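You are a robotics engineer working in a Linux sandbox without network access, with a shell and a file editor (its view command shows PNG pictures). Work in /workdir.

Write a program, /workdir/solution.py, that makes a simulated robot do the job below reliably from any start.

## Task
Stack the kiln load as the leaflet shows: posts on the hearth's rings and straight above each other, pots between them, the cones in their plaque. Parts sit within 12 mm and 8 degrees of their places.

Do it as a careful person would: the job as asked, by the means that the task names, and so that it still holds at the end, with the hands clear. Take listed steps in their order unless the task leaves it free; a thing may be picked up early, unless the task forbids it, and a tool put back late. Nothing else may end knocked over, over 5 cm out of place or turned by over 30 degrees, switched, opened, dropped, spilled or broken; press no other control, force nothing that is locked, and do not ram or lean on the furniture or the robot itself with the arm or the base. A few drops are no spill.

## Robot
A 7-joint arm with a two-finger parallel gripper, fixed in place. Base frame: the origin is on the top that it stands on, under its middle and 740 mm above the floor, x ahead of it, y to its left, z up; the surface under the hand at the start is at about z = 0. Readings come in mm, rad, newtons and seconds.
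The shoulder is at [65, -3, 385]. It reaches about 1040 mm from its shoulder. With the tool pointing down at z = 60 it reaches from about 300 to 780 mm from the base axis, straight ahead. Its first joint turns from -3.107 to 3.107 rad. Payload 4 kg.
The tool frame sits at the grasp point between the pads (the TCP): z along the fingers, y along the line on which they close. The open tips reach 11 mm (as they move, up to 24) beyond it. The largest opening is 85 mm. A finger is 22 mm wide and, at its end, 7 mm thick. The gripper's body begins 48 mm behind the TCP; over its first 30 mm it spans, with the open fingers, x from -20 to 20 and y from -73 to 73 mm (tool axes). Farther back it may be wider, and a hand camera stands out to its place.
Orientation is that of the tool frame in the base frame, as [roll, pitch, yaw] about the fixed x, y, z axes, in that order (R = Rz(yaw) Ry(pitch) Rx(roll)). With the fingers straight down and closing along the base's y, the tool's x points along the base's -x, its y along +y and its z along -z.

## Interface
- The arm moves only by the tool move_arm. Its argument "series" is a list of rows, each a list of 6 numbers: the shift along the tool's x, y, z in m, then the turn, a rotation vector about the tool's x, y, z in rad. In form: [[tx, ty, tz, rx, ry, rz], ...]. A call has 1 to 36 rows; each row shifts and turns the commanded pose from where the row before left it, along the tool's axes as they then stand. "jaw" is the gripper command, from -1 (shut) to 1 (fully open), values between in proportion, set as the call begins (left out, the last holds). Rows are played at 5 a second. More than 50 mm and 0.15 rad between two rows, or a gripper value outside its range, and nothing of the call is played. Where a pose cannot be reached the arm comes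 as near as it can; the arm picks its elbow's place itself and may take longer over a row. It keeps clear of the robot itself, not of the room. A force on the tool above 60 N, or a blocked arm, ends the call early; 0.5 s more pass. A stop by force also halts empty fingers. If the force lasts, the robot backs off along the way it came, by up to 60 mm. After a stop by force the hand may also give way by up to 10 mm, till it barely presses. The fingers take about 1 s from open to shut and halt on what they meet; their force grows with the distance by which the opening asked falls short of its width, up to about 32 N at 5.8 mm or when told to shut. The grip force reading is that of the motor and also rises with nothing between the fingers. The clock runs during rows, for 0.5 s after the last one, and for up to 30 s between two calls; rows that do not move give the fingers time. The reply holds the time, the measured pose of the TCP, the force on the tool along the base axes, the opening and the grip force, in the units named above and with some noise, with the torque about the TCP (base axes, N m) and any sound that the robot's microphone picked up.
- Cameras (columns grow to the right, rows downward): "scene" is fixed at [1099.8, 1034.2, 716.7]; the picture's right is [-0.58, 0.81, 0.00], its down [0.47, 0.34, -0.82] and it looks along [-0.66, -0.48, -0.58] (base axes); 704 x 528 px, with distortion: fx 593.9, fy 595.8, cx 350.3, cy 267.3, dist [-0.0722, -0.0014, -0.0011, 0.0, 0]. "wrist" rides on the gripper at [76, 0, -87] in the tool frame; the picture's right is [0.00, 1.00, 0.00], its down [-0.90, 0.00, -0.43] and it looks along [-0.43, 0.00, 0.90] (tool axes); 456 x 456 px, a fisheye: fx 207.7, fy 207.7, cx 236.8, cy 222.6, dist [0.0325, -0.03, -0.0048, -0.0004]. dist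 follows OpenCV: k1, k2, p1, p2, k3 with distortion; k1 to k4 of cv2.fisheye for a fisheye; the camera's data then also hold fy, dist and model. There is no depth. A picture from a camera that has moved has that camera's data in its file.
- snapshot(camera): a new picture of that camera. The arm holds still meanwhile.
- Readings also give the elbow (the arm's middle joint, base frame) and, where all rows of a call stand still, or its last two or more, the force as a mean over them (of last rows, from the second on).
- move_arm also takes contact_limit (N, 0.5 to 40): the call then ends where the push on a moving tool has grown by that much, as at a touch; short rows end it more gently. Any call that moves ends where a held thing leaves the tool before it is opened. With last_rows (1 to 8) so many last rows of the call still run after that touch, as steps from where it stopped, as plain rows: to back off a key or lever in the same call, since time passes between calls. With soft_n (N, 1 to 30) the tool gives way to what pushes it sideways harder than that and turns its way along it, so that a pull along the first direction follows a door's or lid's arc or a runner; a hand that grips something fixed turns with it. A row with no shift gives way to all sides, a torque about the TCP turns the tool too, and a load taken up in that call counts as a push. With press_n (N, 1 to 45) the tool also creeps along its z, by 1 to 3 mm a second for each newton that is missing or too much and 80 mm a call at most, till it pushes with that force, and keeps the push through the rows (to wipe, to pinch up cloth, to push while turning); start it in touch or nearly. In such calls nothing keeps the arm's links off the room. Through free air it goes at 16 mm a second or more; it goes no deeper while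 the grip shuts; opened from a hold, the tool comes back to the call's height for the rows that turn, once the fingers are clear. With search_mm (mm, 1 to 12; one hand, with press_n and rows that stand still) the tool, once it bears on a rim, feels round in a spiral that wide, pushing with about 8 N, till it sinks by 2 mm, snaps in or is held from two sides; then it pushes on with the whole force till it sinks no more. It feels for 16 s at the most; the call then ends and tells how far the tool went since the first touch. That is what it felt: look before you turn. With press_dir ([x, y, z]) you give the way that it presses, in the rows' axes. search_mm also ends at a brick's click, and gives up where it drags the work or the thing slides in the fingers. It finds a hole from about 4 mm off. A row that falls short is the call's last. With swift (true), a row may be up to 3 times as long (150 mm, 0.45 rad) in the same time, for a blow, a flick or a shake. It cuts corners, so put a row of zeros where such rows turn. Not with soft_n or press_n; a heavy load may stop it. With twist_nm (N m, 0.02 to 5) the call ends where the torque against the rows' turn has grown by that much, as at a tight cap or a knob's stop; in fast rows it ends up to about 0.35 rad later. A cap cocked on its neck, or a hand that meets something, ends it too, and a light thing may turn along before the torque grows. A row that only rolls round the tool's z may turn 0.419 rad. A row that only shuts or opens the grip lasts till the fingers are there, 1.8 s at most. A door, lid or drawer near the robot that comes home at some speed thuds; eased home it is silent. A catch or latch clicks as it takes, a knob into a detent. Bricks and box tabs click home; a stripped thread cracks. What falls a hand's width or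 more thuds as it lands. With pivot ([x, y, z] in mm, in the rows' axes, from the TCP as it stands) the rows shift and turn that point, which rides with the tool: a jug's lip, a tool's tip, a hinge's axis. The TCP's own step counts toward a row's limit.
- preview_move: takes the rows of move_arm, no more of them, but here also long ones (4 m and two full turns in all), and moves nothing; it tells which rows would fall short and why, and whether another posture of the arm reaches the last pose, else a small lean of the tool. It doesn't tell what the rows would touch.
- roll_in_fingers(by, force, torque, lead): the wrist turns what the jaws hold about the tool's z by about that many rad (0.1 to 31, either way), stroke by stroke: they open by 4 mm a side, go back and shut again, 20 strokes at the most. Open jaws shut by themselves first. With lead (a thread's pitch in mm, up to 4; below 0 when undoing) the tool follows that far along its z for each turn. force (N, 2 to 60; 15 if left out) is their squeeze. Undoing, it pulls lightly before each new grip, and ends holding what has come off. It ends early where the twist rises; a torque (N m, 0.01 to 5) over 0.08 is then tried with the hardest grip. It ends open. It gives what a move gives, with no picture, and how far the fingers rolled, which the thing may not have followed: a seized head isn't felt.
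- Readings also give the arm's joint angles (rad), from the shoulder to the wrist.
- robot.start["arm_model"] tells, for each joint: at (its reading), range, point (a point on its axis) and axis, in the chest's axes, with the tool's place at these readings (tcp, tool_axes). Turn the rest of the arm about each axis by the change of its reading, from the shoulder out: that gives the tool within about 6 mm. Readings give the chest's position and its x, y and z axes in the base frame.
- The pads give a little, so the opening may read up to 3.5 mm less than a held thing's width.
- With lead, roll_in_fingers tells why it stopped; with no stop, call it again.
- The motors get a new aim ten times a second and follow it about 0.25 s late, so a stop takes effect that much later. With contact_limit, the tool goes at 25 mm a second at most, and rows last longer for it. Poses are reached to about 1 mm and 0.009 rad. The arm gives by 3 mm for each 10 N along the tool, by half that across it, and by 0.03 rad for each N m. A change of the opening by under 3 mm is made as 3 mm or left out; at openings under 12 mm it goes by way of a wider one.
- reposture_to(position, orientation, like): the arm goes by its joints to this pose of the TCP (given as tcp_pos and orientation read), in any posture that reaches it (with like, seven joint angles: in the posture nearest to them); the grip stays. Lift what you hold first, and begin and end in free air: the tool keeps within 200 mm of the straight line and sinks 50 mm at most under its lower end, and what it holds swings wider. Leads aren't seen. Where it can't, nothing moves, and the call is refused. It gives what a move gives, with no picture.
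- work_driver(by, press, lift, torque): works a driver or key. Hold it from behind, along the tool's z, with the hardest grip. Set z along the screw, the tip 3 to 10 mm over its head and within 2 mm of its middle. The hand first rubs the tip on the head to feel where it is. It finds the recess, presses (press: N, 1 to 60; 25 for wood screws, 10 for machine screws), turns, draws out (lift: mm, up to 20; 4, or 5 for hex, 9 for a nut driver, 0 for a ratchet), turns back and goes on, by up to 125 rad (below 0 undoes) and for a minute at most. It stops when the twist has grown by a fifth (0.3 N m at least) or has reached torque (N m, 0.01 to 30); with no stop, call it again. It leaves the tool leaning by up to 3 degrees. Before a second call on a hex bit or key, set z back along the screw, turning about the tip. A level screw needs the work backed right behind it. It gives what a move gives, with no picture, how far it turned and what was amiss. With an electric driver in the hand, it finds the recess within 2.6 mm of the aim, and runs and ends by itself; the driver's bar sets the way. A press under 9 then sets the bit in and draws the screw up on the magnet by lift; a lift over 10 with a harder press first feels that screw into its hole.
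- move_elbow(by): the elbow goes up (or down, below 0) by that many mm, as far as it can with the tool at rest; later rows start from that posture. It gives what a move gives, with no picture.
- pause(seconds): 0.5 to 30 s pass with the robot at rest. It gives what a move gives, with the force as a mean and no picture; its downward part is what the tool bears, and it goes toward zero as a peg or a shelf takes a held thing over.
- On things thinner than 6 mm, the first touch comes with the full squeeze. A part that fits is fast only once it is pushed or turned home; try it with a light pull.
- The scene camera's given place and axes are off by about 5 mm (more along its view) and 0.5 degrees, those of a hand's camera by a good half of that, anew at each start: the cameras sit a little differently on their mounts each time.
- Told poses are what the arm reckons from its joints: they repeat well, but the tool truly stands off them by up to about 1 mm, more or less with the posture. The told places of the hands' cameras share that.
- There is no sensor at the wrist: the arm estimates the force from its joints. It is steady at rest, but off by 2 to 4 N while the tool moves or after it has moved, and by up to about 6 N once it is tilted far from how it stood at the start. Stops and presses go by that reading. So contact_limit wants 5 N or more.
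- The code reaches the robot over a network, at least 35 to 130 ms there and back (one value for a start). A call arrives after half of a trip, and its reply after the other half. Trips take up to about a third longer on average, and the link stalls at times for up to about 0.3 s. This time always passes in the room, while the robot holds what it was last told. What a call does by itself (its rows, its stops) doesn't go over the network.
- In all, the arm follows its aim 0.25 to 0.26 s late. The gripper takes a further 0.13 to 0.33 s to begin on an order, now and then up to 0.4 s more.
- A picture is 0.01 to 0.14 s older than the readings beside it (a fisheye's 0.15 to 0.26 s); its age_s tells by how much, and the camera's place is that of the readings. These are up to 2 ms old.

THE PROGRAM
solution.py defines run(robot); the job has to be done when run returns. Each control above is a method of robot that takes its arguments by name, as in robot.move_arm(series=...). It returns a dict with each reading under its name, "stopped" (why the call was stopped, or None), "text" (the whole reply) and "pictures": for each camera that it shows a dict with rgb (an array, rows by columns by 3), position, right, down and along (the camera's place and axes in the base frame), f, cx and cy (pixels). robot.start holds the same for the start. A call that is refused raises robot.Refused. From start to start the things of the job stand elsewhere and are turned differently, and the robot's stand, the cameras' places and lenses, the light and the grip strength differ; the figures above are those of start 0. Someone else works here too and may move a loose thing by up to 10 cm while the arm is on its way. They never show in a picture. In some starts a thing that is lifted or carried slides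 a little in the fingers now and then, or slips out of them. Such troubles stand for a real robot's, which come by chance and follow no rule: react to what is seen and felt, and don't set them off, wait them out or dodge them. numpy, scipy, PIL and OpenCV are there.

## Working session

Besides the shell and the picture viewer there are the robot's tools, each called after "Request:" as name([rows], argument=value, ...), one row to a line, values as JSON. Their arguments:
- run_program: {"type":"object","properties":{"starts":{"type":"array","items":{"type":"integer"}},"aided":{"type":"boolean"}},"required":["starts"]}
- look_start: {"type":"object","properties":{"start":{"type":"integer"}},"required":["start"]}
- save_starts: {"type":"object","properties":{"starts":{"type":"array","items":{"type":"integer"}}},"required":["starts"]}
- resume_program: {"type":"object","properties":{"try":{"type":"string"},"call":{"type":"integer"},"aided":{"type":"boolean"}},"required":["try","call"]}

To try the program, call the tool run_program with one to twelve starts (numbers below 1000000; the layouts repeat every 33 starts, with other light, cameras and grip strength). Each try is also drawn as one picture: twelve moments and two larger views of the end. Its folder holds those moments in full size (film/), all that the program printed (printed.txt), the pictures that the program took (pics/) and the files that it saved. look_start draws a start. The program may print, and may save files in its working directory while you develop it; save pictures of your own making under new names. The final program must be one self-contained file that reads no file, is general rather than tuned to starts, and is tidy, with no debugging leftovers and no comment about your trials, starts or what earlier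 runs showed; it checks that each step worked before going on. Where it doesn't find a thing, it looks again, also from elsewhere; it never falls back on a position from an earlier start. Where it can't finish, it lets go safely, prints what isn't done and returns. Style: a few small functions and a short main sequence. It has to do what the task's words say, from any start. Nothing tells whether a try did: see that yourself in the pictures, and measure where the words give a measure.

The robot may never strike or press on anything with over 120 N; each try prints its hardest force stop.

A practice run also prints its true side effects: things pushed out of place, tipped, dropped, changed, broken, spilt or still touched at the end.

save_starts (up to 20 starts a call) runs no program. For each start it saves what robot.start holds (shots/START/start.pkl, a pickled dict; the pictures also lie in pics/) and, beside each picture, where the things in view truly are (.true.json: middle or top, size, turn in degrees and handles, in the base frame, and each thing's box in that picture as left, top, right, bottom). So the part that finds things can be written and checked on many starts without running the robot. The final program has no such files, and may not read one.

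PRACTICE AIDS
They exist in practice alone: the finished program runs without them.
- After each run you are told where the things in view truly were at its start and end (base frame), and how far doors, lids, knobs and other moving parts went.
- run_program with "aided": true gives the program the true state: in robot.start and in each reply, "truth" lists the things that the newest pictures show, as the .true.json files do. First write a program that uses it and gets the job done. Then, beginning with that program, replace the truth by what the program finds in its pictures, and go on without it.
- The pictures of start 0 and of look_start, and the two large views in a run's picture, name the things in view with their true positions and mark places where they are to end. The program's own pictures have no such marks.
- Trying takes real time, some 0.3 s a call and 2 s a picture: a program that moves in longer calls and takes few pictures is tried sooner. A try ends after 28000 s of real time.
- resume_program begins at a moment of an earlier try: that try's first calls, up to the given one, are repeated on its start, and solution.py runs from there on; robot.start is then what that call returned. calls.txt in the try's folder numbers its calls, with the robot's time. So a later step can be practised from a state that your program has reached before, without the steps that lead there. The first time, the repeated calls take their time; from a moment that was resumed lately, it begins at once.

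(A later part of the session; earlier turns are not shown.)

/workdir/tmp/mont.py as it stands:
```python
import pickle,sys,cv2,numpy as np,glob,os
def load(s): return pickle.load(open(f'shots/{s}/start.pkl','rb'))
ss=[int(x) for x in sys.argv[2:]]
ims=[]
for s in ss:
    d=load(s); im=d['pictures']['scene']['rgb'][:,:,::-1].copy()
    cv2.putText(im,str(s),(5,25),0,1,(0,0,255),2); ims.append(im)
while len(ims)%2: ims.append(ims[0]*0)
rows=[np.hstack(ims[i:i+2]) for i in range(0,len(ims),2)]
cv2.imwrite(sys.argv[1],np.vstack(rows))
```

Request:
save_starts(starts=[20,21,22,23,24,25,26,27,28,29,30,31,32,34])

```text
shots/20: start.pkl, pics/000_scene.true.json, pics/000_wrist.true.json
shots/21: start.pkl, pics/000_scene.true.json, pics/000_wrist.true.json
shots/22: start.pkl, pics/000_scene.true.json, pics/000_wrist.true.json
shots/23: start.pkl, pics/000_scene.true.json, pics/000_wrist.true.json
shots/24: start.pkl, pics/000_scene.true.json, pics/000_wrist.true.json
shots/25: start.pkl, pics/000_scene.true.json, pics/000_wrist.true.json
shots/26: start.pkl, pics/000_scene.true.json, pics/000_wrist.true.json
shots/27: start.pkl, pics/000_scene.true.json, pics/000_wrist.true.json
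shots/28: start.pkl, pics/000_scene.true.json, pics/000_wrist.true.json
shots/29: start.pkl, pics/000_scene.true.json, pics/000_wrist.true.json
shots/30: start.pkl, pics/000_scene.true.json, pics/000_wrist.true.json
shots/31: start.pkl, pics/000_scene.true.json, pics/000_wrist.true.json
shots/32: start.pkl, pics/000_scene.true.json, pics/000_wrist.true.json
shots/34: start.pkl, pics/000_scene.true.json, pics/000_wrist.true.json
```

Request:
look_start(start=15)

```text
clock: 0.0
tcp_pos: [446.3, -205.6, 369.8]
orientation: [-3.14, 0.002, 3.141]
ft_force: [0.0, 0.0, 0.0]
moment: [0.0, 0.0, 0.0]
gripper_width: 85.0
grip_force: 0.1
joint angles: [-0.094, 0.361, 0.559, 1.58, -0.197, 1.255, -2.456]
elbow: [211.0, -20.9, 777.1]
chest position: [-0.2, -0.1, 385.0]
chest axes: [[1.0, 0.0004, 0.0], [-0.0004, 1.0, 0.0], [0.0, 0.0, 1.0]]
pictures: runs/003_start15/pics/000_scene.png, runs/003_start15/pics/000_wrist.png
```

```bash
cd /workdir; python3 tmp/mont.py tmp/m1.png 19 20 21 22 23 24;python3 tmp/mont.py tmp/m2.png 25 26 27 28 29 30; python3 tmp/mont.py tmp/m3.png 31 32 34
python3 - <<'E'
import json,pickle,glob
for s in range(20,35):
    try: a=json.load(open(f'shots/{s}/pics/000_scene.true.json'))['things']
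    except: continue
    d=pickle.load(open(f'shots/{s}/start.pkl','rb'))
    print(s,d['tcp_pos'],d['orientation'],d['pictures']['scene']['position'])
    by={}
    for t in a: by.setdefault(t['name'],[]).append((*[int(x) for x in t['centre']],int(t['tilt'])) if 'centre' in t else t)
    for k,v in by.items(): print('   ',k,v)
E
```

```text
20 [485.1, 246.9, 318.9] [3.142, 0.0, -3.141] [ 108.9  930.6 1406.8]
    tall kiln post [(591, 337, 42, 0), (598, 400, 42, 0), (598, 475, 42, 0)]
    sake cup [(663, 325, 35, 0), (663, 407, 35, 0), (725, 517, 35, 0)]
    round kiln shelf [(800, 380, 56, 0), (100, 380, 56, 0)]
    short kiln post [(302, 325, 32, 0), (305, 420, 32, 0), (302, 475, 32, 0)]
    sauce dish [(229, 316, 26, 0), (234, 466, 26, 0), (138, 606, 26, 0)]
    bud vase [(712, 612, 43, 0), (592, 602, 43, 0)]
21 [154.3, 426.0, 284.4] [-3.141, 0.0, 3.14] [ 422.6  823.2 1121.5]
    tall kiln post [(598, 325, 42, 0), (598, 400, 42, 0), (598, 475, 42, 0)]
    sake cup [(654, 308, 35, 0), (663, 407, 35, 0), (663, 489, 35, 0)]
    round kiln shelf [(800, 380, 56, 0), (100, 380, 56, 0)]
    short kiln post [(302, 325, 32, 0), (312, 388, 32, 0), (308, 466, 32, 0)]
    sauce dish [(237, 325, 26, 0), (217, 412, 26, 0), (101, 592, 26, 0)]
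    bud vase [(824, 514, 43, 0), (654, 577, 43, 0)]
22 [379.6, 389.2, 326.9] [3.14, 0.0, -3.142] [ 267.7  743.6 1114.5]
    tall kiln post [(598, 325, 42, 0), (598, 400, 42, 0), (598, 475, 42, 0)]
    sake cup [(663, 325, 35, 0), (663, 407, 35, 0), (692, 512, 35, 0)]
    round kiln shelf [(800, 380, 56, 0), (100, 380, 56, 0)]
    short kiln post [(302, 325, 32, 0), (302, 400, 32, 0), (302, 475, 32, 0)]
    sauce dish [(218, 294, 26, 0), (330, 629, 20, 30), (414, 596, 26, 0)]
    bud vase [(688, 590, 43, 0), (751, 583, 43, 0)]
23 [265.9, 474.4, 276.3] [3.14, 0.004, -3.138] [ 779.5  708.2 1089.6]
    tall kiln post [(598, 310, 42, 0), (598, 400, 42, 0), (598, 475, 42, 0)]
    sake cup [(665, 314, 35, 0), (663, 407, 35, 0), (776, 514, 35, 0)]
    round kiln shelf [(800, 380, 56, 0), (100, 380, 56, 0)]
    short kiln post [(302, 325, 32, 0), (302, 400, 32, 0), (302, 475, 32, 0)]
    sauce dish [(237, 325, 26, 0), (237, 407, 26, 0), (448, 584, 26, 0)]
    bud vase [(774, 585, 43, 0), (668, 593, 43, 0)]
24 [446.4, 321.3, 304.1] [3.141, 0.0, 3.141] [ 408.5  961.2 1456.6]
    tall kiln post [(608, 317, 42, 0), (598, 400, 42, 0), (598, 475, 42, 0)]
    sake cup [(663, 325, 35, 0), (663, 407, 35, 0), (665, 517, 35, 0)]
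    round kiln shelf [(800, 380, 56, 0), (100, 380, 56, 0)]
    short kiln post [(302, 325, 32, 0), (302, 400, 32, 0), (304, 460, 32, 0)]
    sauce dish [(212, 369, 26, 0), (398, 598, 26, 0), (126, 628, 20, 31)]
    bud vase [(735, 591, 43, 0), (830, 585, 43, 0)]
25 [138.4, 451.7, 360.6] [3.14, 0.0, 3.141] [1069.   644.3  878.2]
    tall kiln post [(598, 325, 42, 0), (598, 400, 42, 0), (607, 466, 42, 0)]
    sake cup [(663, 325, 35, 0), (663, 407, 35, 0), (663, 489, 35, 0)]
    round kiln shelf [(800, 380, 56, 0), (100, 380, 56, 0)]
    short kiln post [(293, 334, 32, 0), (311, 396, 32, 0), (302, 475, 32, 0)]
    sauce dish [(230, 294, 26, 0), (140, 627, 21, 38), (213, 435, 26, 0)]
    bud vase [(510, 605, 43, 0), (813, 575, 43, 0)]
26 [334.5, 427.9, 292.1] [-3.142, 0.0, -3.142] [ 545.3  705.  1109.4]
    tall kiln post [(585, 345, 42, 0), (592, 414, 42, 0), (598, 475, 42, 0)]
    sake cup [(663, 325, 35, 0), (663, 407, 35, 0), (663, 489, 35, 0)]
    round kiln shelf [(800, 380, 56, 0), (100, 380, 56, 0)]
    short kiln post [(301, 338, 32, 0), (302, 400, 32, 0), (302, 475, 32, 0)]
    sauce dish [(191, 286, 26, 0), (237, 407, 26, 0), (237, 489, 26, 0)]
    bud vase [(836, 613, 43, 0), (670, 590, 43, 0)]
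27 [455.8, 294.9, 369.6] [-3.141, 0.0, -3.141] [  95.4  607.6 1096.3]
    tall kiln post [(548, 325, 42, 0), (548, 400, 42, 0), (548, 475, 42, 0)]
    sake cup [(613, 325, 35, 0), (613, 407, 35, 0), (613, 489, 35, 0)]
    round kiln shelf [(750, 380, 56, 0), (50, 380, 56, 0)]
    short kiln post [(252, 325, 32, 0), (252, 400, 32, 0), (252, 475, 32, 0)]
    sauce dish [(187, 325, 26, 0), (159, 460, 26, 0), (422, 575, 26, 0)]
    bud vase [(535, 603, 43, 0), (723, 595, 43, 0)]
28 [466.4, 279.0, 339.5] [3.142, 0.0, 3.142] [ 263.3  678.4 1131.4]
    tall kiln post [(598, 325, 42, 0), (598, 400, 42, 0), (598, 475, 42, 0)]
    sake cup [(669, 308, 35, 0), (663, 407, 35, 0), (663, 489, 35, 0)]
    round kiln shelf [(800, 380, 56, 0), (100, 380, 56, 0)]
    short kiln post [(302, 325, 32, 0), (302, 400, 32, 0), (285, 494, 32, 0)]
    sauce dish [(237, 325, 26, 0), (220, 417, 26, 0), (162, 598, 26, 0)]
    bud vase [(435, 613, 43, 0), (662, 581, 43, 0)]
29 [187.0, 382.3, 324.0] [3.142, 0.0, -3.142] [ 551.8  634.3 1102.8]
    tall kiln post [(598, 225, 42, 0), (598, 300, 42, 0), (598, 375, 42, 0)]
    sake cup [(663, 225, 35, 0), (662, 291, 35, 0), (663, 389, 35, 0)]
    round kiln shelf [(800, 280, 56, 0), (100, 280, 56, 0)]
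    short kiln post [(302, 225, 32, 0), (302, 300, 32, 0), (302, 375, 32, 0)]
    sauce dish [(213, 203, 26, 0), (214, 309, 26, 0), (237, 389, 26, 0)]
    bud vase [(838, 450, 43, 0), (696, 513, 43, 0)]
30 [358.6, 287.3, 365.5] [3.141, 0.0, -3.14] [ 436.1  737.7 1151.2]
    tall kiln post [(598, 325, 42, 0), (598, 400, 42, 0), (598, 475, 42, 0)]
    sake cup [(663, 325, 35, 0), (663, 407, 35, 0), (663, 489, 35, 0)]
    round kiln shelf [(800, 380, 56, 0), (100, 380, 56, 0)]
    short kiln post [(302, 325, 32, 0), (302, 400, 32, 0), (287, 493, 32, 0)]
    sauce dish [(185, 274, 21, 38), (237, 407, 26, 0), (393, 600, 26, 0)]
    bud vase [(751, 597, 43, 0), (825, 540, 43, 0)]
31 [520.9, 198.3, 320.4] [3.141, 0.0, 3.142] [-80.3 907.1 806. ]
    tall kiln post [(548, 275, 42, 0), (548, 350, 42, 0), (542, 407, 42, 0)]
    sake cup [(673, 200, 23, 0), (613, 357, 35, 0), (613, 439, 35, 0)]
    round kiln shelf [(750, 330, 56, 0), (50, 330, 56, 0)]
    short kiln post [(252, 275, 32, 0), (252, 350, 32, 0), (252, 425, 32, 0)]
    sauce dish [(187, 275, 26, 0), (397, 525, 26, 0), (181, 348, 26, 0)]
    bud vase [(757, 547, 43, 0), (629, 508, 43, 0)]
32 [56.8, 456.5, 368.0] [-3.141, 0.002, -3.141] [ 587.8  566.  1137.8]
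    tall kiln post [(598, 225, 42, 0), (598, 300, 42, 0), (598, 375, 42, 0)]
    sake cup [(663, 225, 35, 0), (654, 291, 35, 0), (663, 389, 35, 0)]
    round kiln shelf [(800, 280, 56, 0), (100, 280, 56, 0)]
    short kiln post [(302, 225, 32, 0), (302, 300, 32, 0), (302, 375, 32, 0)]
    sauce dish [(237, 225, 26, 0), (219, 334, 26, 0), (404, 528, 20, 32)]
    bud vase [(542, 497, 43, 0), (825, 440, 43, 0)]
34 [222.0, 403.0, 354.5] [3.14, 0.0, 3.14] [ 479.2  769.6 1129.7]
    tall kiln post [(594, 312, 42, 0), (598, 400, 42, 0), (598, 475, 42, 0)]
    sake cup [(661, 310, 35, 0), (663, 407, 35, 0), (663, 489, 35, 0)]
    round kiln shelf [(800, 380, 56, 0), (100, 380, 56, 0)]
    short kiln post [(302, 325, 32, 0), (302, 400, 32, 0), (285, 462, 32, 0)]
    sauce dish [(208, 320, 26, 0), (127, 626, 21, 38), (415, 595, 26, 0)]
    bud vase [(643, 583, 43, 0), (718, 603, 43, 0)]
```

View /workdir/tmp/m1.png

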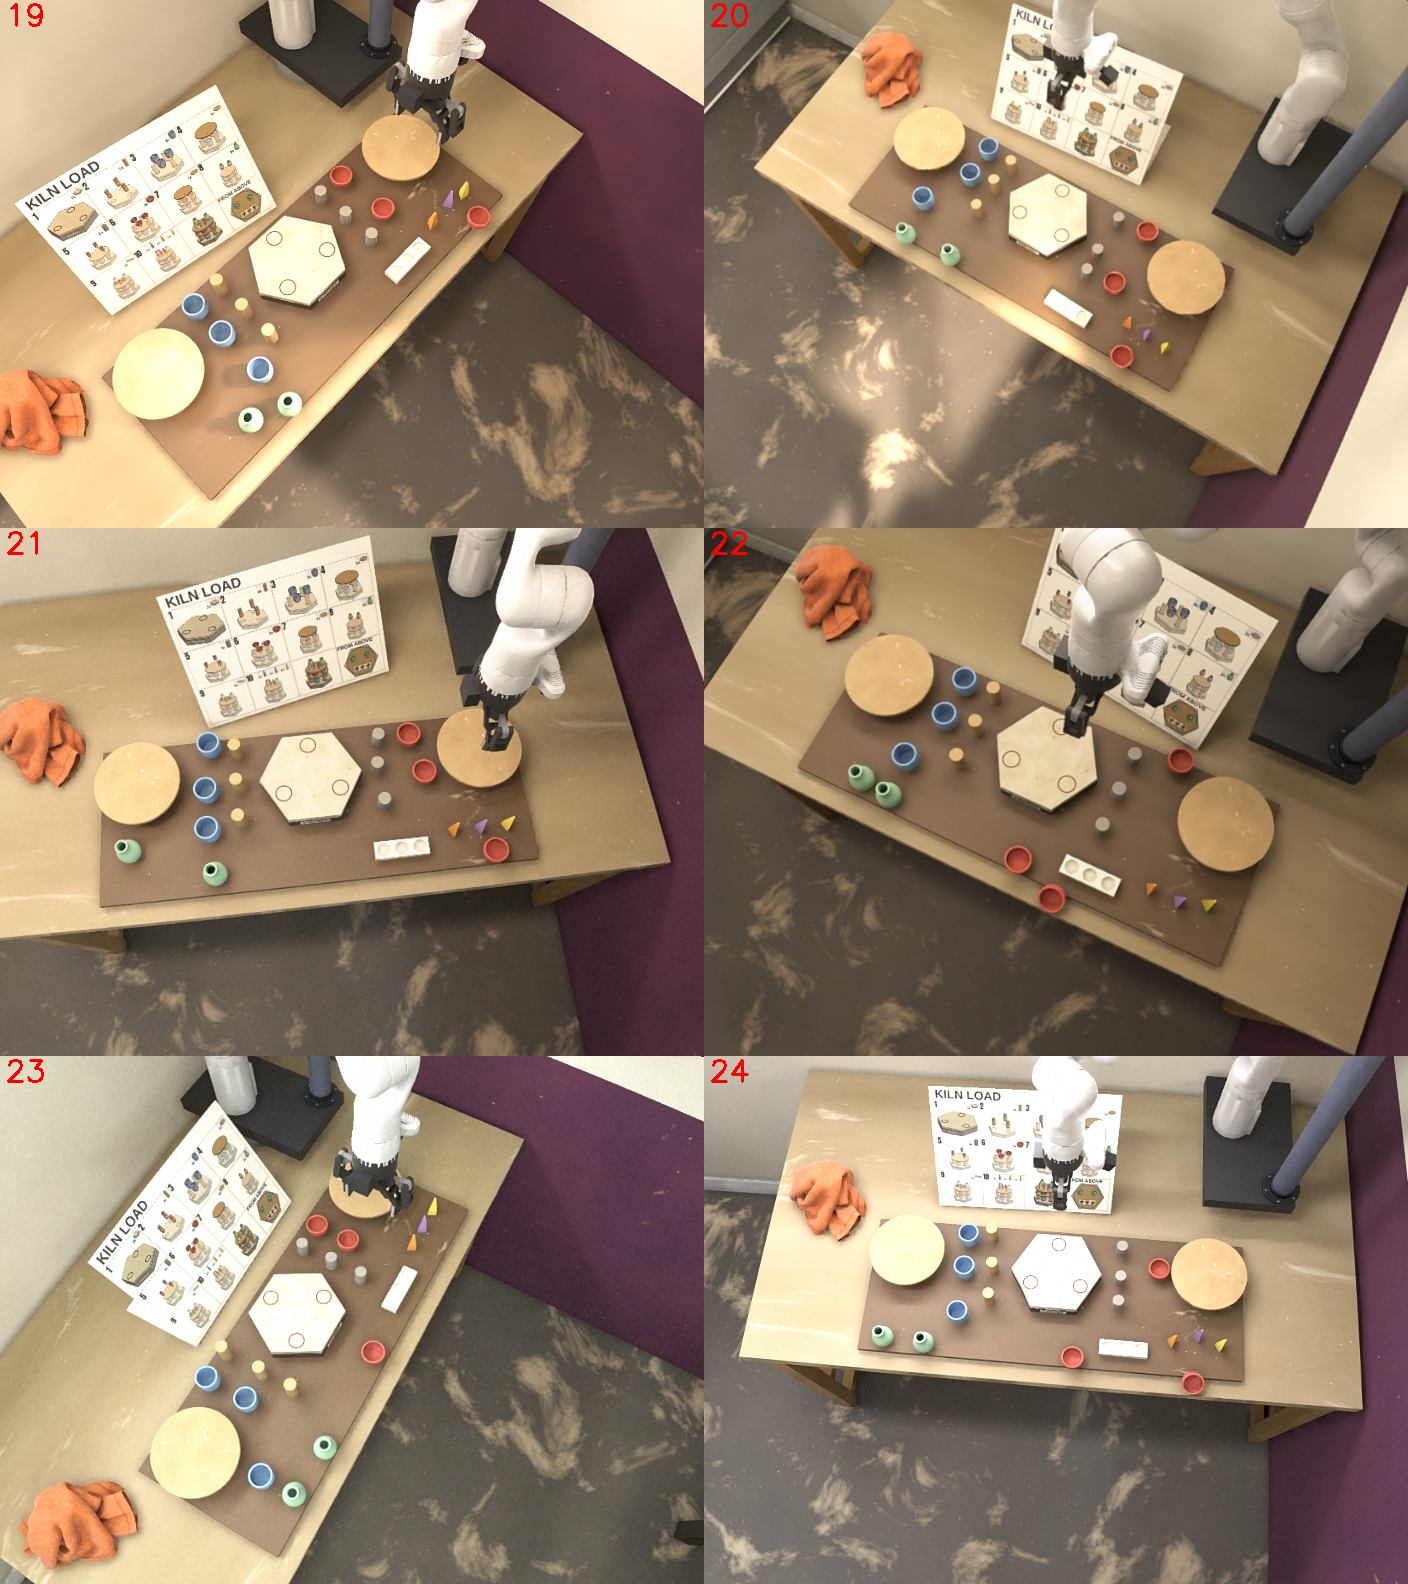

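View /workdir/tmp/m2.png

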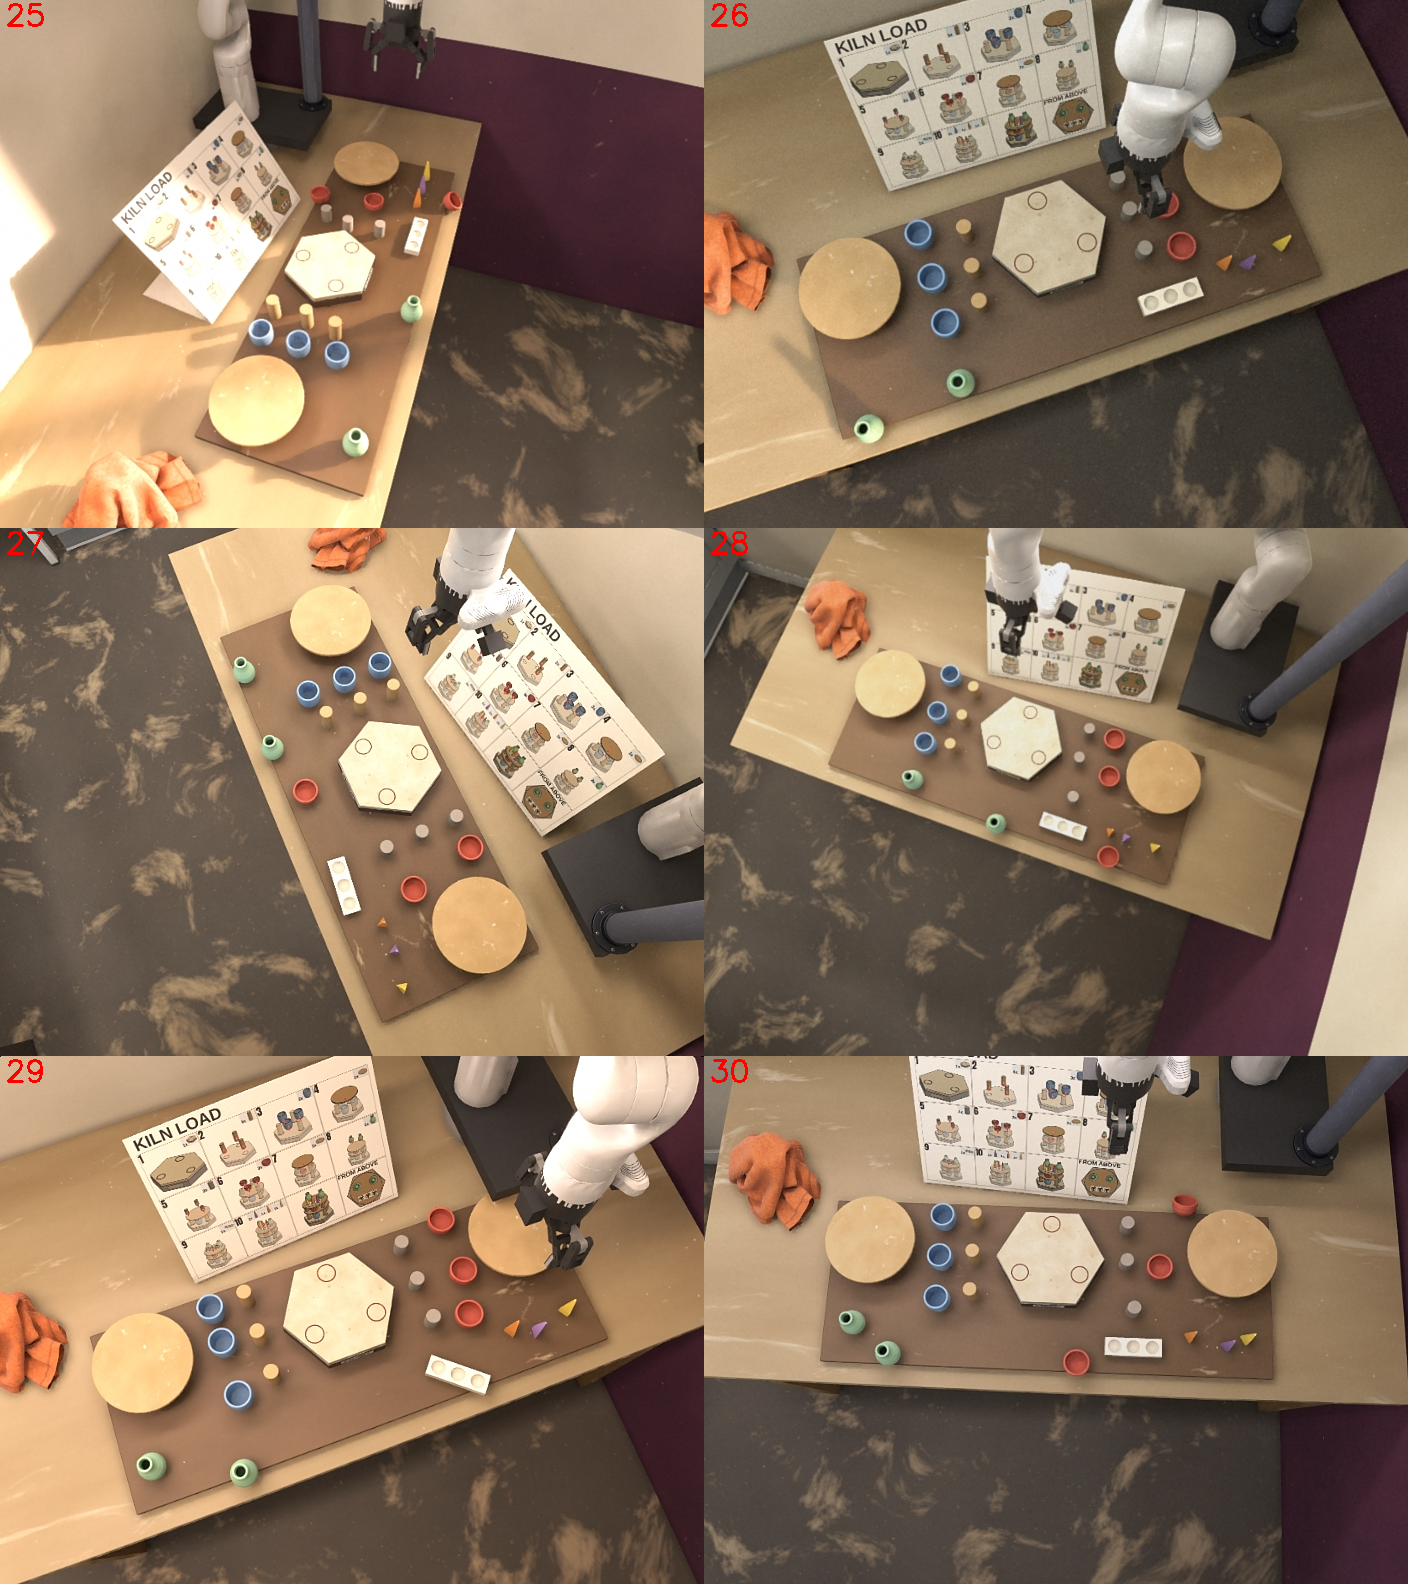

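```bash
cd /workdir; cat > lib.py <<'E'
import pickle,json,cv2,numpy as np
def load(s): return pickle.load(open(f'/workdir/shots/{s}/start.pkl','rb'))
def truth(s,c='scene'): return json.load(open(f'/workdir/shots/{s}/pics/000_{c}.true.json'))['things']
def loadpic(path):
    p=json.load(open(path[:-4]+'.json')); p['rgb']=cv2.imread(path)[:,:,::-1].copy(); return p
class Cam:
    def __init__(s,p):
        s.rgb=p['rgb']; s.pos=np.array(p['position'],float)
        s.R=np.array([p['right'],p['down'],p['along']],float)
        s.f=np.array([p['f'],p.get('fy',p['f'])]); s.c=np.array([p['cx'],p['cy']]); s.k=np.array(p['dist'],float); s.fish=p['model']=='fisheye'
    def project(s,P):
        q=(np.asarray(P,float)-s.pos)@s.R.T
        if s.fish:
            r=np.hypot(q[...,0],q[...,1])+1e-9; t=np.arctan2(r,q[...,2]); t2=t*t
            d=t*(1+t2*(s.k[0]+t2*(s.k[1]+t2*(s.k[2]+t2*s.k[3]))))
            u=q[...,:2]*(d/r)[...,None]
        else:
            x=q[...,0]/q[...,2]; y=q[...,1]/q[...,2]; r2=x*x+y*y; k1,k2,p1,p2,k3=s.k
            g=1+r2*(k1+r2*(k2+r2*k3))
            u=np.stack([x*g+2*p1*x*y+p2*(r2+2*x*x),y*g+p1*(r2+2*y*y)+2*p2*x*y],-1)
        return u*s.f+s.c
    def ray(s,uv):
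        uv=np.asarray(uv,float); u=(uv-s.c)/s.f
        if s.fish:
            d=np.linalg.norm(u,axis=-1)+1e-9; t=d.copy()
            for _ in range(12):
                t2=t*t; t=d/(1+t2*(s.k[0]+t2*(s.k[1]+t2*(s.k[2]+t2*s.k[3]))))
            v=np.concatenate([u*(np.sin(t)/d)[...,None],np.cos(t)[...,None]],-1)
        else:
            w=cv2.undistortPoints(u.reshape(-1,1,2),np.eye(3),s.k).reshape(u.shape)
            v=np.concatenate([w,np.ones(w.shape[:-1]+(1,))],-1); v/=np.linalg.norm(v,axis=-1,keepdims=True)
        return v@s.R
    def at(s,uv,z):
        v=s.ray(uv); return s.pos+v*((z-s.pos[2])/v[...,2])[...,None]
    def plane(s,o,a,b,w,h):
        i,j=np.meshgrid(np.arange(w),np.arange(h)); P=np.array(o)+i[...,None]*np.array(a)+j[...,None]*np.array(b)
        uv=s.project(P).astype(np.float32); return cv2.remap(s.rgb,uv[...,0],uv[...,1],cv2.INTER_CUBIC)
def tri(rays):
    A=np.zeros((3,3));b=np.zeros(3)
    for p,v in rays:
        M=np.eye(3)-np.outer(v,v);A+=M;b+=M@p
    return np.linalg.solve(A,b)
E
python3 - <<'E'
from lib import *
c=Cam(load(0)['pictures']['scene']); w=Cam(load(0)['pictures']['wrist'])
print(c.at([125,338],0),c.at([283,240],0))
for z in (150,200,250): print(z,c.at([36,187],z),c.at([220,111],z))
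print('hearth',[c.at(p,40).round() for p in [(250,270),(307,272),(269,303)]])
print('hearth',[c.at(p,30).round() for p in [(250,270),(307,272),(269,303)]])
for a,b in [((250,270),(223,245)),((307,272),(256,219)),((269,303),(270,254))]:
    print(tri([(c.pos,c.ray(a)),(w.pos,w.ray(b))]))
E
```

```text
[697.16399596 243.17730357   0.        ] [283.99369317 261.36926955   0.        ]
150 [ 602.8062708  -133.58495943  150.        ] [  76.91925534 -127.74658302  150.        ]
200 [646.65607927 -30.55117088 200.        ] [167.16812994 -25.22791502 200.        ]
250 [690.50588774  72.48261767 250.        ] [257.41700453  77.29075297 250.        ]
hearth [array([449., 323.,  40.]), array([389., 418.,  40.]), array([504., 423.,  40.])]
hearth [array([440., 313.,  30.]), array([378., 409.,  30.]), array([495., 414.,  30.])]
[451.92753669 333.24913723  43.60642079]
[384.85790247 413.02013621  35.66749539]
[492.82818873 436.71681611  34.97485533]
```

```bash
cd /workdir; cat > motion.py <<'E'
import numpy as np
from scipy.spatial.transform import Rotation as Rot
CAM=np.array([76.,0,-87])
def pose(r): return np.array(r['tcp_pos'],float), Rot.from_euler('xyz',r['orientation']).as_matrix()
def down(yaw):
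    c,s=np.cos(yaw),np.sin(yaw)
    return np.array([[c,s,0],[s,-c,0],[0,0,-1.]])
class Arm:
    def __init__(s,robot): s.robot=robot; s.r=robot.start
    def rows(s,way,step=45.,turn=0.14):
        p,R=pose(s.r); out=[]
        for q,Q in way:
            q=np.array(q,float); w=Rot.from_matrix(R.T@Q).as_rotvec()
            n=max(1,int(np.ceil(max(np.linalg.norm(q-p)/step,np.linalg.norm(w)/turn))))
            d=(q-p)/n; dR=Rot.from_rotvec(w/n).as_matrix()
            for _ in range(n):
                out.append([*(R.T@d/1000),*(w/n)]); R=R@dR
            p=q
        return [[float(x) for x in r] for r in out]
    def go(s,way,step=45.,**kw):
        rows=s.rows(way,step)
        for i in range(0,len(rows),36):
            s.r=s.robot.move_arm(series=rows[i:i+36],**kw)
        p,R=pose(s.r); q,Q=way[-1]
        print('go',np.round(q,1),'err',np.round(p-q,1),np.round(Rot.from_matrix(R.T@Q).as_rotvec(),3),s.r['stopped'],'t',s.r['clock'],'F',s.r['ft_force'],'w',s.r['gripper_width'],s.r['grip_force'],'q',s.r['joint angles'],list(s.r.get('pictures',{})))
        return s.r
E
cat motion.py > solution.py; cat >> solution.py <<'E'
import json
def run(robot):
    a=Arm(robot)
    n=np.array([0,.82,.572]); up=np.array([0,-.572,.82]); c=np.array([485,165,125.])
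    z=np.array([0,-.49,-.872]); x=np.array([0,.872,-.49]); R=np.array([x,np.cross(z,x),z]).T
    a.go([([450,400,330],down(np.pi/2))])
    print(a.r['text'])
    r=robot.snapshot(camera='wrist'); print(r['text']); print(json.dumps(r.get('truth')))
    for u,v in [(0,0),(150,60),(50,60),(-50,60),(-150,60),(-150,-20),(-50,-20),(50,-20),(150,-20),(150,-70),(50,-70),(-50,-70),(-150,-70)]:
        cam=c+np.array([u,0,0])+up*v+n*(260 if u==0 else 175)
        a.go([(cam-R@CAM,R)],contact_limit=None) if False else a.go([(cam-R@CAM,R)])
        r=robot.snapshot(camera='wrist')
    a.go([([400,450,250],down(np.pi/2))])
    for p in [(450,400,150),(450,500,120),(310,520,120),(150,520,120),(100,380,150)]:
        a.go([(p,down(np.pi/2))])
        r=robot.snapshot(camera='wrist'); print(json.dumps(r.get('truth')))
E
```

```text
(no output)
```

Request:
run_program(starts=[0], aided=true)

```text
start 0: the program ran to its end; ended at 33 s after 39 calls; force stops 0; side effects: none; picture: runs/004_start0/film.png
truly, at the start (base frame, mm): tall kiln post middle [598.0, 325.0, 42.0], turned -180.0 degrees; sake cup middle [745.0, 252.0, 23.0], turned -97.0 degrees; tall kiln post middle [598.0, 400.0, 42.0], turned -180.0 degrees; sake cup middle [668.0, 368.0, 35.0], turned -172.0 degrees; tall kiln post middle [598.0, 475.0, 42.0], turned -180.0 degrees; sake cup middle [663.0, 489.0, 35.0], turned -180.0 degrees; round kiln shelf middle [800.0, 380.0, 56.0], turned -180.0 degrees; short kiln post middle [302.0, 325.0, 32.0], turned 180.0 degrees; sauce dish middle [208.0, 313.0, 26.0], turned -96.0 degrees; short kiln post middle [302.0, 400.0, 32.0], turned 180.0 degrees; sauce dish middle [210.0, 486.0, 26.0], turned -26.0 degrees; short kiln post middle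 [302.0, 475.0, 32.0], turned -180.0 degrees; sauce dish middle [82.0, 601.0, 26.0], turned 149.0 degrees; round kiln shelf middle [100.0, 380.0, 56.0], turned -180.0 degrees; bud vase middle [706.0, 574.0, 43.0], turned -104.0 degrees; bud vase middle [610.0, 591.0, 43.0], turned 169.0 degrees
truly, at the end (base frame, mm): tall kiln post middle [598.0, 325.0, 42.0], turned -180.0 degrees; sake cup middle [745.0, 252.0, 23.0], turned -97.0 degrees; tall kiln post middle [598.0, 400.0, 42.0], turned -180.0 degrees; sake cup middle [668.0, 368.0, 35.0], turned -172.0 degrees; tall kiln post middle [598.0, 475.0, 42.0], turned -180.0 degrees; sake cup middle [663.0, 489.0, 35.0], turned -180.0 degrees; round kiln shelf middle [800.0, 380.0, 56.0], turned -180.0 degrees; short kiln post middle [302.0, 325.0, 32.0], turned 180.0 degrees; sauce dish middle [208.0, 313.0, 26.0], turned -96.0 degrees; short kiln post middle [302.0, 400.0, 32.0], turned 180.0 degrees; sauce dish middle [210.0, 486.0, 26.0], turned -26.0 degrees; short kiln post middle [302.0, 475.0, 32.0], turned -180.0 degrees; sauce dish middle [82.0, 601.0, 26.0], turned 149.0 degrees; round kiln shelf middle [100.0, 380.0, 56.0], turned -180.0 degrees; bud vase middle [706.0, 574.0, 43.0], turned -104.0 degrees; bud vase middle [610.0, 591.0, 43.0], turned 169.0 degrees
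tre": [610.0, 591.0, 43.0], "size": [44.0, 44.0, 62.0], "yaw": 169.0, "tilt": 0, "foot_top_z": [12.0, 74.0]}]
go [100 380 150] err [-0.5  0.7  1. ] [-0.001 -0.007  0.001] None t 32.8 F [1.7, 1.3, -0.3] w 85.2 0.1 q [1.634, 0.585, 0.236, 2.072, -0.271, 0.508, 0.374] []
[{"name": "tall kiln post", "centre": [598.0, 325.0, 42.0], "size": [26.0, 26.0, 60.0], "yaw": -180.0, "tilt": 0, "foot_top_z": [12.0, 72.0]}, {"name": "sake cup", "centre": [745.0, 252.0, 23.0], "size": [48.0, 48.0, 46.0], "yaw": -97.0, "tilt": 0, "foot_top_z": [0.0, 46.0]}, {"name": "tall kiln post", "centre": [598.0, 400.0, 42.0], "size": [26.0, 26.0, 60.0], "yaw": -180.0, "tilt": 0, "foot_top_z": [12.0, 72.0]}, {"name": "sake cup", "centre": [668.0, 368.0, 35.0], "size": [48.0, 48.0, 46.0], "yaw": -172.0, "tilt": 0, "foot_top_z": [12.0, 58.0]}, {"name": "tall kiln post", "centre": [598.0, 475.0, 42.0], "size": [26.0, 26.0, 60.0], "yaw": -180.0, "tilt": 0, "foot_top_z": [12.0, 72.0]}, {"name": "sake cup", "centre": [663.0, 489.0, 35.0], "size": [48.0, 48.0, 46.0], "yaw": -180.0, "tilt": 0, "foot_top_z": [12.0, 58.0]}, {"name": "round kiln shelf", "centre": [800.0, 380.0, 56.0], "size": [175.0, 175.0, 8.0], "yaw": -180.0, "tilt": 0, "foot_top_z": [52.0, 60.0]}, {"name": "short kiln post", "centre": [302.0, 325.0, 32.0], "size": [26.0, 26.0, 40.0], "yaw": 180.0, "tilt": 0, "foot_top_z": [12.0, 52.0]}, {"name": "sauce dish", "centre": [208.0, 313.0, 26.0], "size": [50.0, 50.0, 28.0], "yaw": -96.0, "tilt": 0, "foot_top_z": [12.0, 40.0]}, {"name": "short kiln post", "centre": [302.0, 400.0, 32.0], "size": [26.0, 26.0, 40.0], "yaw": 180.0, "tilt": 0, "foot_top_z": [12.0, 52.0]}, {"name": "sauce dish", "centre": [210.0, 486.0, 26.0], "size": [50.0, 50.0, 28.0], "yaw": -26.0, "tilt": 0, "foot_top_z": [12.0, 40.0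]}, {"name": "short kiln post", "centre": [302.0, 475.0, 32.0], "size": [26.0, 26.0, 40.0], "yaw": -180.0, "tilt": 0, "foot_top_z": [12.0, 52.0]}, {"name": "sauce dish", "centre": [82.0, 601.0, 26.0], "size": [50.0, 50.0, 28.0], "yaw": 149.0, "tilt": 0, "foot_top_z": [12.0, 40.0]}, {"name": "round kiln shelf", "centre": [100.0, 380.0, 56.0], "size": [175.0, 175.0, 8.0], "yaw": -180.0, "tilt": 0, "foot_top_z": [52.0, 60.0]}, {"name": "bud vase", "centre": [706.0, 574.0, 43.0], "size": [44.0, 44.0, 62.0], "yaw": -104.0, "tilt": 0, "foot_top_z": [12.0, 74.0]}, {"name": "bud vase", "centre": [610.0, 591.0, 43.0], "size": [44.0, 44.0, 62.0], "yaw": 169.0, "tilt": 0, "foot_top_z": [12.0, 74.0]}]
```

```bash
cd /workdir; ls runs/004_start0 runs/004_start0/pics | head -70; grep -v '^\[{' runs/004_start0/printed.txt | cut -c1-260; head -5 runs/004_start0/calls.txt | cut -c1-200; grep '^\[{' runs/004_start0/printed.txt | python3 -c "
import sys,json
for l in sys.stdin: print(len(json.loads(l)),sorted({t['name'] for t in json.loads(l)}))"
```

```text
runs/004_start0:
calls.txt
film
film.png
pics
printed.txt
solution.py

runs/004_start0/pics:
000_scene.json
000_scene.png
000_wrist.json
000_wrist.png
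002_wrist.json
002_wrist.png
004_wrist.json
004_wrist.png
007_wrist.json
007_wrist.png
009_wrist.json
009_wrist.png
011_wrist.json
011_wrist.png
013_wrist.json
013_wrist.png
016_wrist.json
016_wrist.png
018_wrist.json
018_wrist.png
020_wrist.json
020_wrist.png
022_wrist.json
022_wrist.png
025_wrist.json
025_wrist.png
027_wrist.json
027_wrist.png
029_wrist.json
029_wrist.png
031_wrist.json
031_wrist.png
035_wrist.json
035_wrist.png
037_wrist.json
037_wrist.png
040_wrist.json
040_wrist.png
042_wrist.json
042_wrist.png
044_wrist.json
044_wrist.png
go [450 400 330] err [ 0.4  0.2 -0.3] [-0.002  0.003  0.002] None t 3.0 F [0.4, 0.3, -0.3] w 85.2 0.1 q [0.949, 0.66, 0.295, 1.182, -0.183, 1.33, 0.904] []
clock: 3.0
tcp_pos: [450.4, 400.2, 329.7]
orientation: [-3.14, 0.003, 1.573]
ft_force: [0.4, 0.3, -0.3]
moment: [-0.05, -0.11, -0.06]
gripper_width: 85.2
grip_force: 0.1
joint angles: [0.949, 0.66, 0.295, 1.182, -0.183, 1.33, 0.904]
elbow: [215.0, 207.1, 715.9]
joints allow a turn about the tool's z of: [4.538, -2.793]
chest position: [0.1, 0.1, 384.8]
chest axes: [[1.0, 0.0, 0.0], [0.0, 1.0, 0.0], [0.0, 0.0, 1.0]]
taken
go [485.  269.3 235.1] err [-0.8 -1.   0.3] [-0.    -0.006 -0.002] None t 4.5 F [2.4, 2.8, -1.1] w 85.2 0.1 q [0.981, 0.888, 0.422, 1.218, 0.072, 1.403, 0.894] []
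go [635.  165.3 235.7] err [-0.2  0.4 -0.7] [-0.001  0.001 -0.003] None t 6.4 F [1.7, 2.0, -0.3] w 85.2 0.0 q [0.663, 1.04, 0.443, 0.883, 0.093, 1.471, 1.162] []
go [535.  165.3 235.7] err [ 0.  -0.4  0.6] [ 0.001  0.001 -0.002] None t 7.8 F [2.0, 2.1, -0.3] w 85.2 0.1 q [0.836, 0.843, 0.473, 1.337, 0.113, 1.264, 1.056] []
go [435.  165.3 235.7] err [ 0.  -0.5  0.3] [0.005 0.001 0.005] None t 9.2 F [2.4, 1.5, 0.2] w 85.2 0.1 q [0.995, 0.688, 0.464, 1.665, 0.154, 1.136, 0.909] []
go [335.  165.3 235.7] err [-0.3  0.3 -0.1] [ 0.001  0.001 -0.002] None t 10.4 F [2.8, 2.1, -0.4] w 85.2 0.1 q [1.192, 0.571, 0.482, 1.911, 0.14, 1.07, 0.749] []
go [335.  211.  170.1] err [ 1.1  0.1 -0.6] [-0.006  0.003  0.   ] None t 11.8 F [2.9, 1.1, -0.5] w 85.2 0.0 q [1.187, 0.756, 0.412, 1.824, 0.07, 1.0, 0.698] []
go [435.  211.  170.1] err [-0.5  1.1  0.7] [-0.002 -0.006 -0.002] None t 13.1 F [-0.2, 2.9, -1.5] w 85.2 0.1 q [1.018, 0.848, 0.424, 1.583, 0.082, 1.089, 0.845] []
go [535.  211.  170.1] err [ 0.1 -0.5 -0.6] [0.002 0.003 0.003] None t 14.6 F [1.7, 1.2, -0.6] w 85.2 0.0 q [0.862, 0.986, 0.428, 1.258, 0.082, 1.23, 0.972] []
go [635.  211.  170.1] err [0.2 0.8 1.3] [-0.     0.001  0.001] None t 15.8 F [1.6, 3.3, -0.5] w 85.2 0.0 q [0.691, 1.175, 0.403, 0.78, 0.08, 1.468, 1.073] []
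go [635.  239.6 129.1] err [-0.2  0.3 -0.3] [ 0.003  0.001 -0.002] None t 16.9 F [1.2, 1.4, -0.5] w 85.2 0.1 q [0.707, 1.276, 0.389, 0.679, 0.066, 1.484, 1.019] []
go [535.  239.6 129.1] err [-0.3 -0.4  0.3] [ 0.008 -0.001 -0.002] None t 18.3 F [2.1, 2.8, -0.6] w 85.2 0.1 q [0.883, 1.075, 0.412, 1.194, 0.058, 1.216, 0.922] []
go [435.  239.6 129.1] err [ 0.4 -0.   0.3] [-0.008 -0.002  0.002] None t 20.3 F [2.1, 2.3, 0.0] w 85.2 0.0 q [1.031, 0.956, 0.407, 1.508, 0.044, 1.079, 0.815] []
go [335.  239.6 129.1] err [ 0.8 -0.1  0.4] [ 0.003  0.003 -0.002] None t 21.6 F [1.4, 2.4, -1.2] w 85.2 0.0 q [1.213, 0.866, 0.401, 1.759, 0.023, 0.967, 0.672] []
go [400 450 250] err [ 0.  -0.7  0.2] [-0.006 -0.006  0.001] None t 24.3 F [0.6, 2.2, -1.1] w 85.2 0.0 q [1.052, 0.737, 0.251, 1.302, -0.194, 1.127, 0.794] []
go [450 400 150] err [0.  0.5 0.4] [-0.002 -0.002  0.   ] None t 25.4 F [1.0, 1.7, 1.3] w 85.2 0.1 q [0.927, 0.86, 0.237, 1.415, -0.234, 0.894, 0.949] []
go [450 500 120] err [ 0.8 -0.9  0.7] [-0.002 -0.    -0.002] None t 27.5 F [2.1, 1.7, -1.1] w 85.2 0.1 q [1.004, 1.058, 0.229, 1.068, -0.232, 1.042, 0.799] []
go [310 520 120] err [ 0.3  1.  -1.8] [0.004 0.005 0.   ] None t 29.7 F [1.2, 1.7, 0.8] w 85.2 0.1 q [1.255, 0.948, 0.25, 1.344, -0.257, 0.885, 0.628] []
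go [150 520 120] err [-0.5 -0.8 -0.3] [ 0.002 -0.002  0.   ] None t 31.3 F [1.3, 0.9, -0.3] w 85.2 0.0 q [1.557, 0.857, 0.265, 1.567, -0.291, 0.754, 0.405] []
go [100 380 150] err [-0.5  0.7  1. ] [-0.001 -0.007  0.001] None t 32.8 F [1.7, 1.3, -0.3] w 85.2 0.1 q [1.634, 0.585, 0.236, 2.072, -0.271, 0.508, 0.374] []
1 3.0 s move_arm
2 3.1 s snapshot
3 4.5 s move_arm
4 4.6 s snapshot
5 6.4 s move_arm
16 ['bud vase', 'round kiln shelf', 'sake cup', 'sauce dish', 'short kiln post', 'tall kiln post']
16 ['bud vase', 'round kiln shelf', 'sake cup', 'sauce dish', 'short kiln post', 'tall kiln post']
16 ['bud vase', 'round kiln shelf', 'sake cup', 'sauce dish', 'short kiln post', 'tall kiln post']
16 ['bud vase', 'round kiln shelf', 'sake cup', 'sauce dish', 'short kiln post', 'tall kiln post']
16 ['bud vase', 'round kiln shelf', 'sake cup', 'sauce dish', 'short kiln post', 'tall kiln post']
16 ['bud vase', 'round kiln shelf', 'sake cup', 'sauce dish', 'short kiln post', 'tall kiln post']
```

View /workdir/runs/004_start0/film.png

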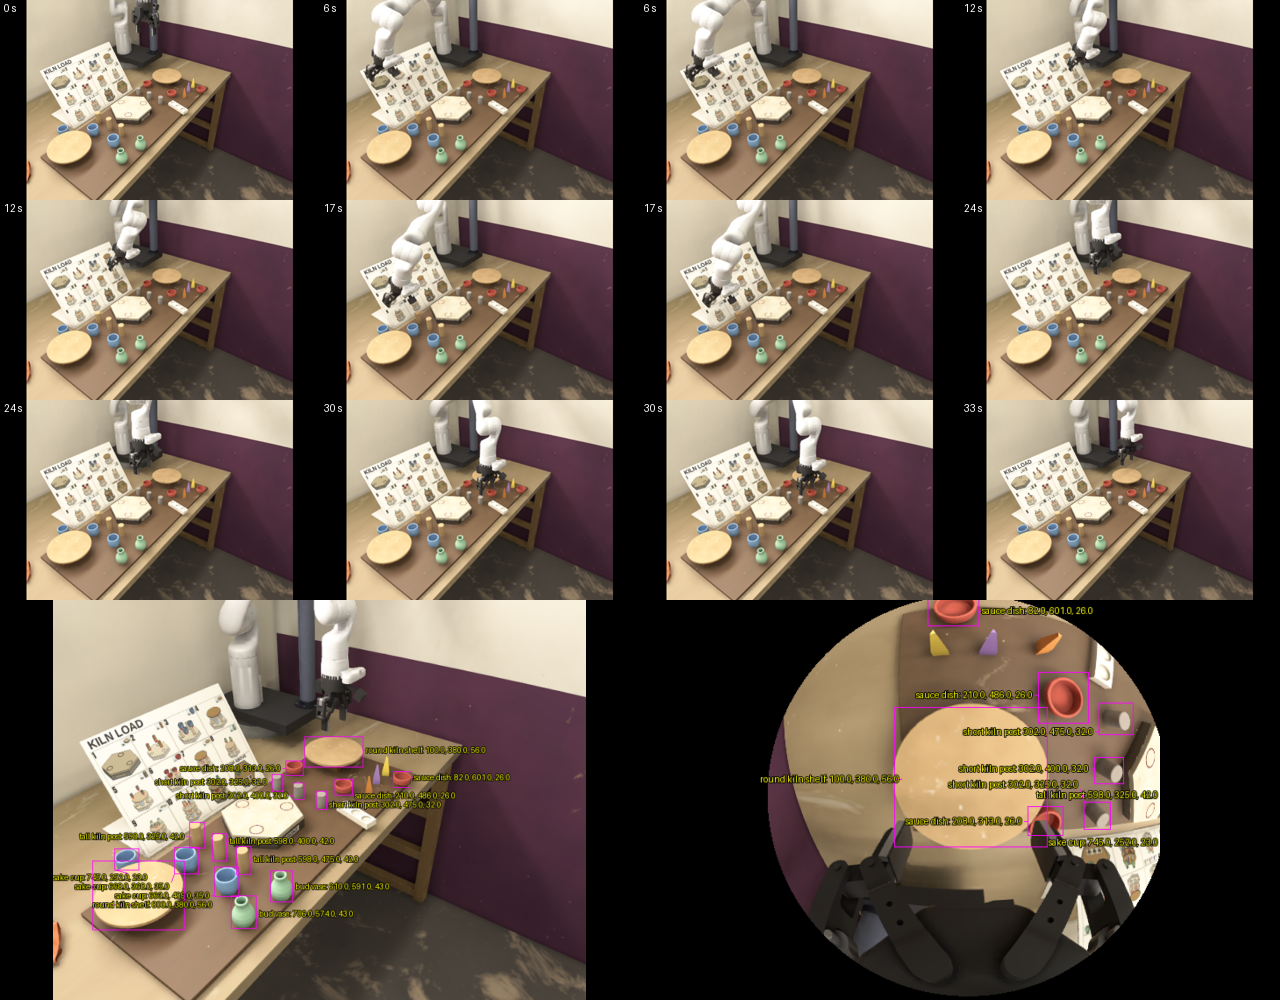

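```bash
cd /workdir; python3 - <<'E'
from lib import *
import glob
fs=sorted(glob.glob('runs/004_start0/pics/*_wrist.png'))
n=np.array([0,.82,.572]); up=np.array([0,-.572,.82]); c=np.array([485,165,125.])
cam=Cam(loadpic(fs[2])); s=0.4
im=cam.plane(c+np.array([240,0,0])+up*180,[-s,0,0],-up*s,1200,900)
cv2.imwrite('tmp/a.png',im[:,:,::-1])
E
```

```text
(no output)
```

View /workdir/tmp/a.png

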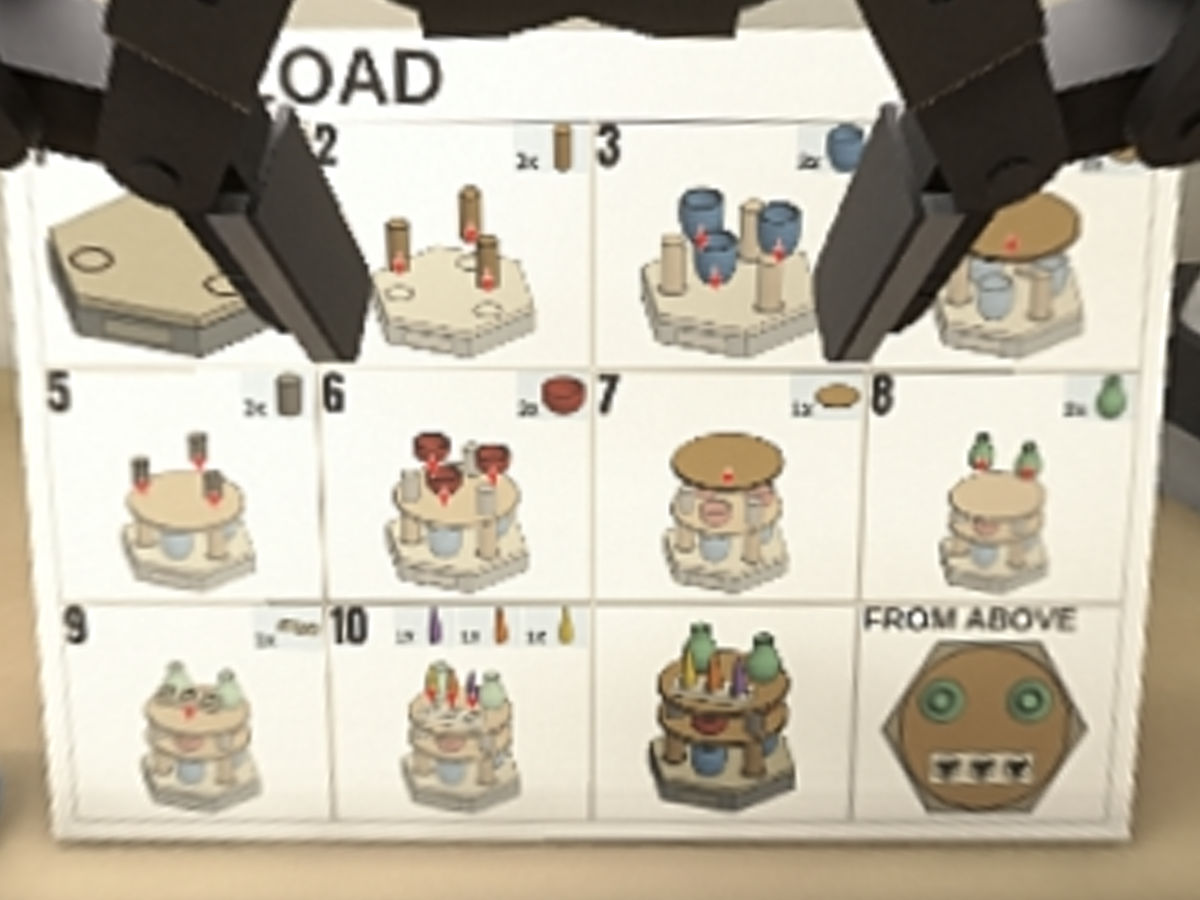

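```bash
cd /workdir; python3 - <<'E'
from lib import *
import glob
fs=sorted(glob.glob('runs/004_start0/pics/*_wrist.png'))
n=np.array([0,.82,.572]); up=np.array([0,-.572,.82]); c=np.array([485,165,125.])
def cell(i,u,v,s=0.2,w=640,h=560):
    cam=Cam(loadpic(fs[i]))
    return cam.plane(c+np.array([u+w/2*s,0,0])+up*(v+h/2*s),[-s,0,0],-up*s,w,h)
a=np.vstack([np.hstack([cell(9,-50,-105),cell(7,-150,-105)]),np.hstack([cell(9,55,-105),cell(5,-45,80)])])
a=np.vstack([np.hstack([cell(13,-50,-105),cell(14,-150,-105)]),np.hstack([cell(12,55,-105),cell(5,-45,80)])])
cv2.imwrite('tmp/a.png',a[:,:,::-1])
E
```

```text
(no output)
```

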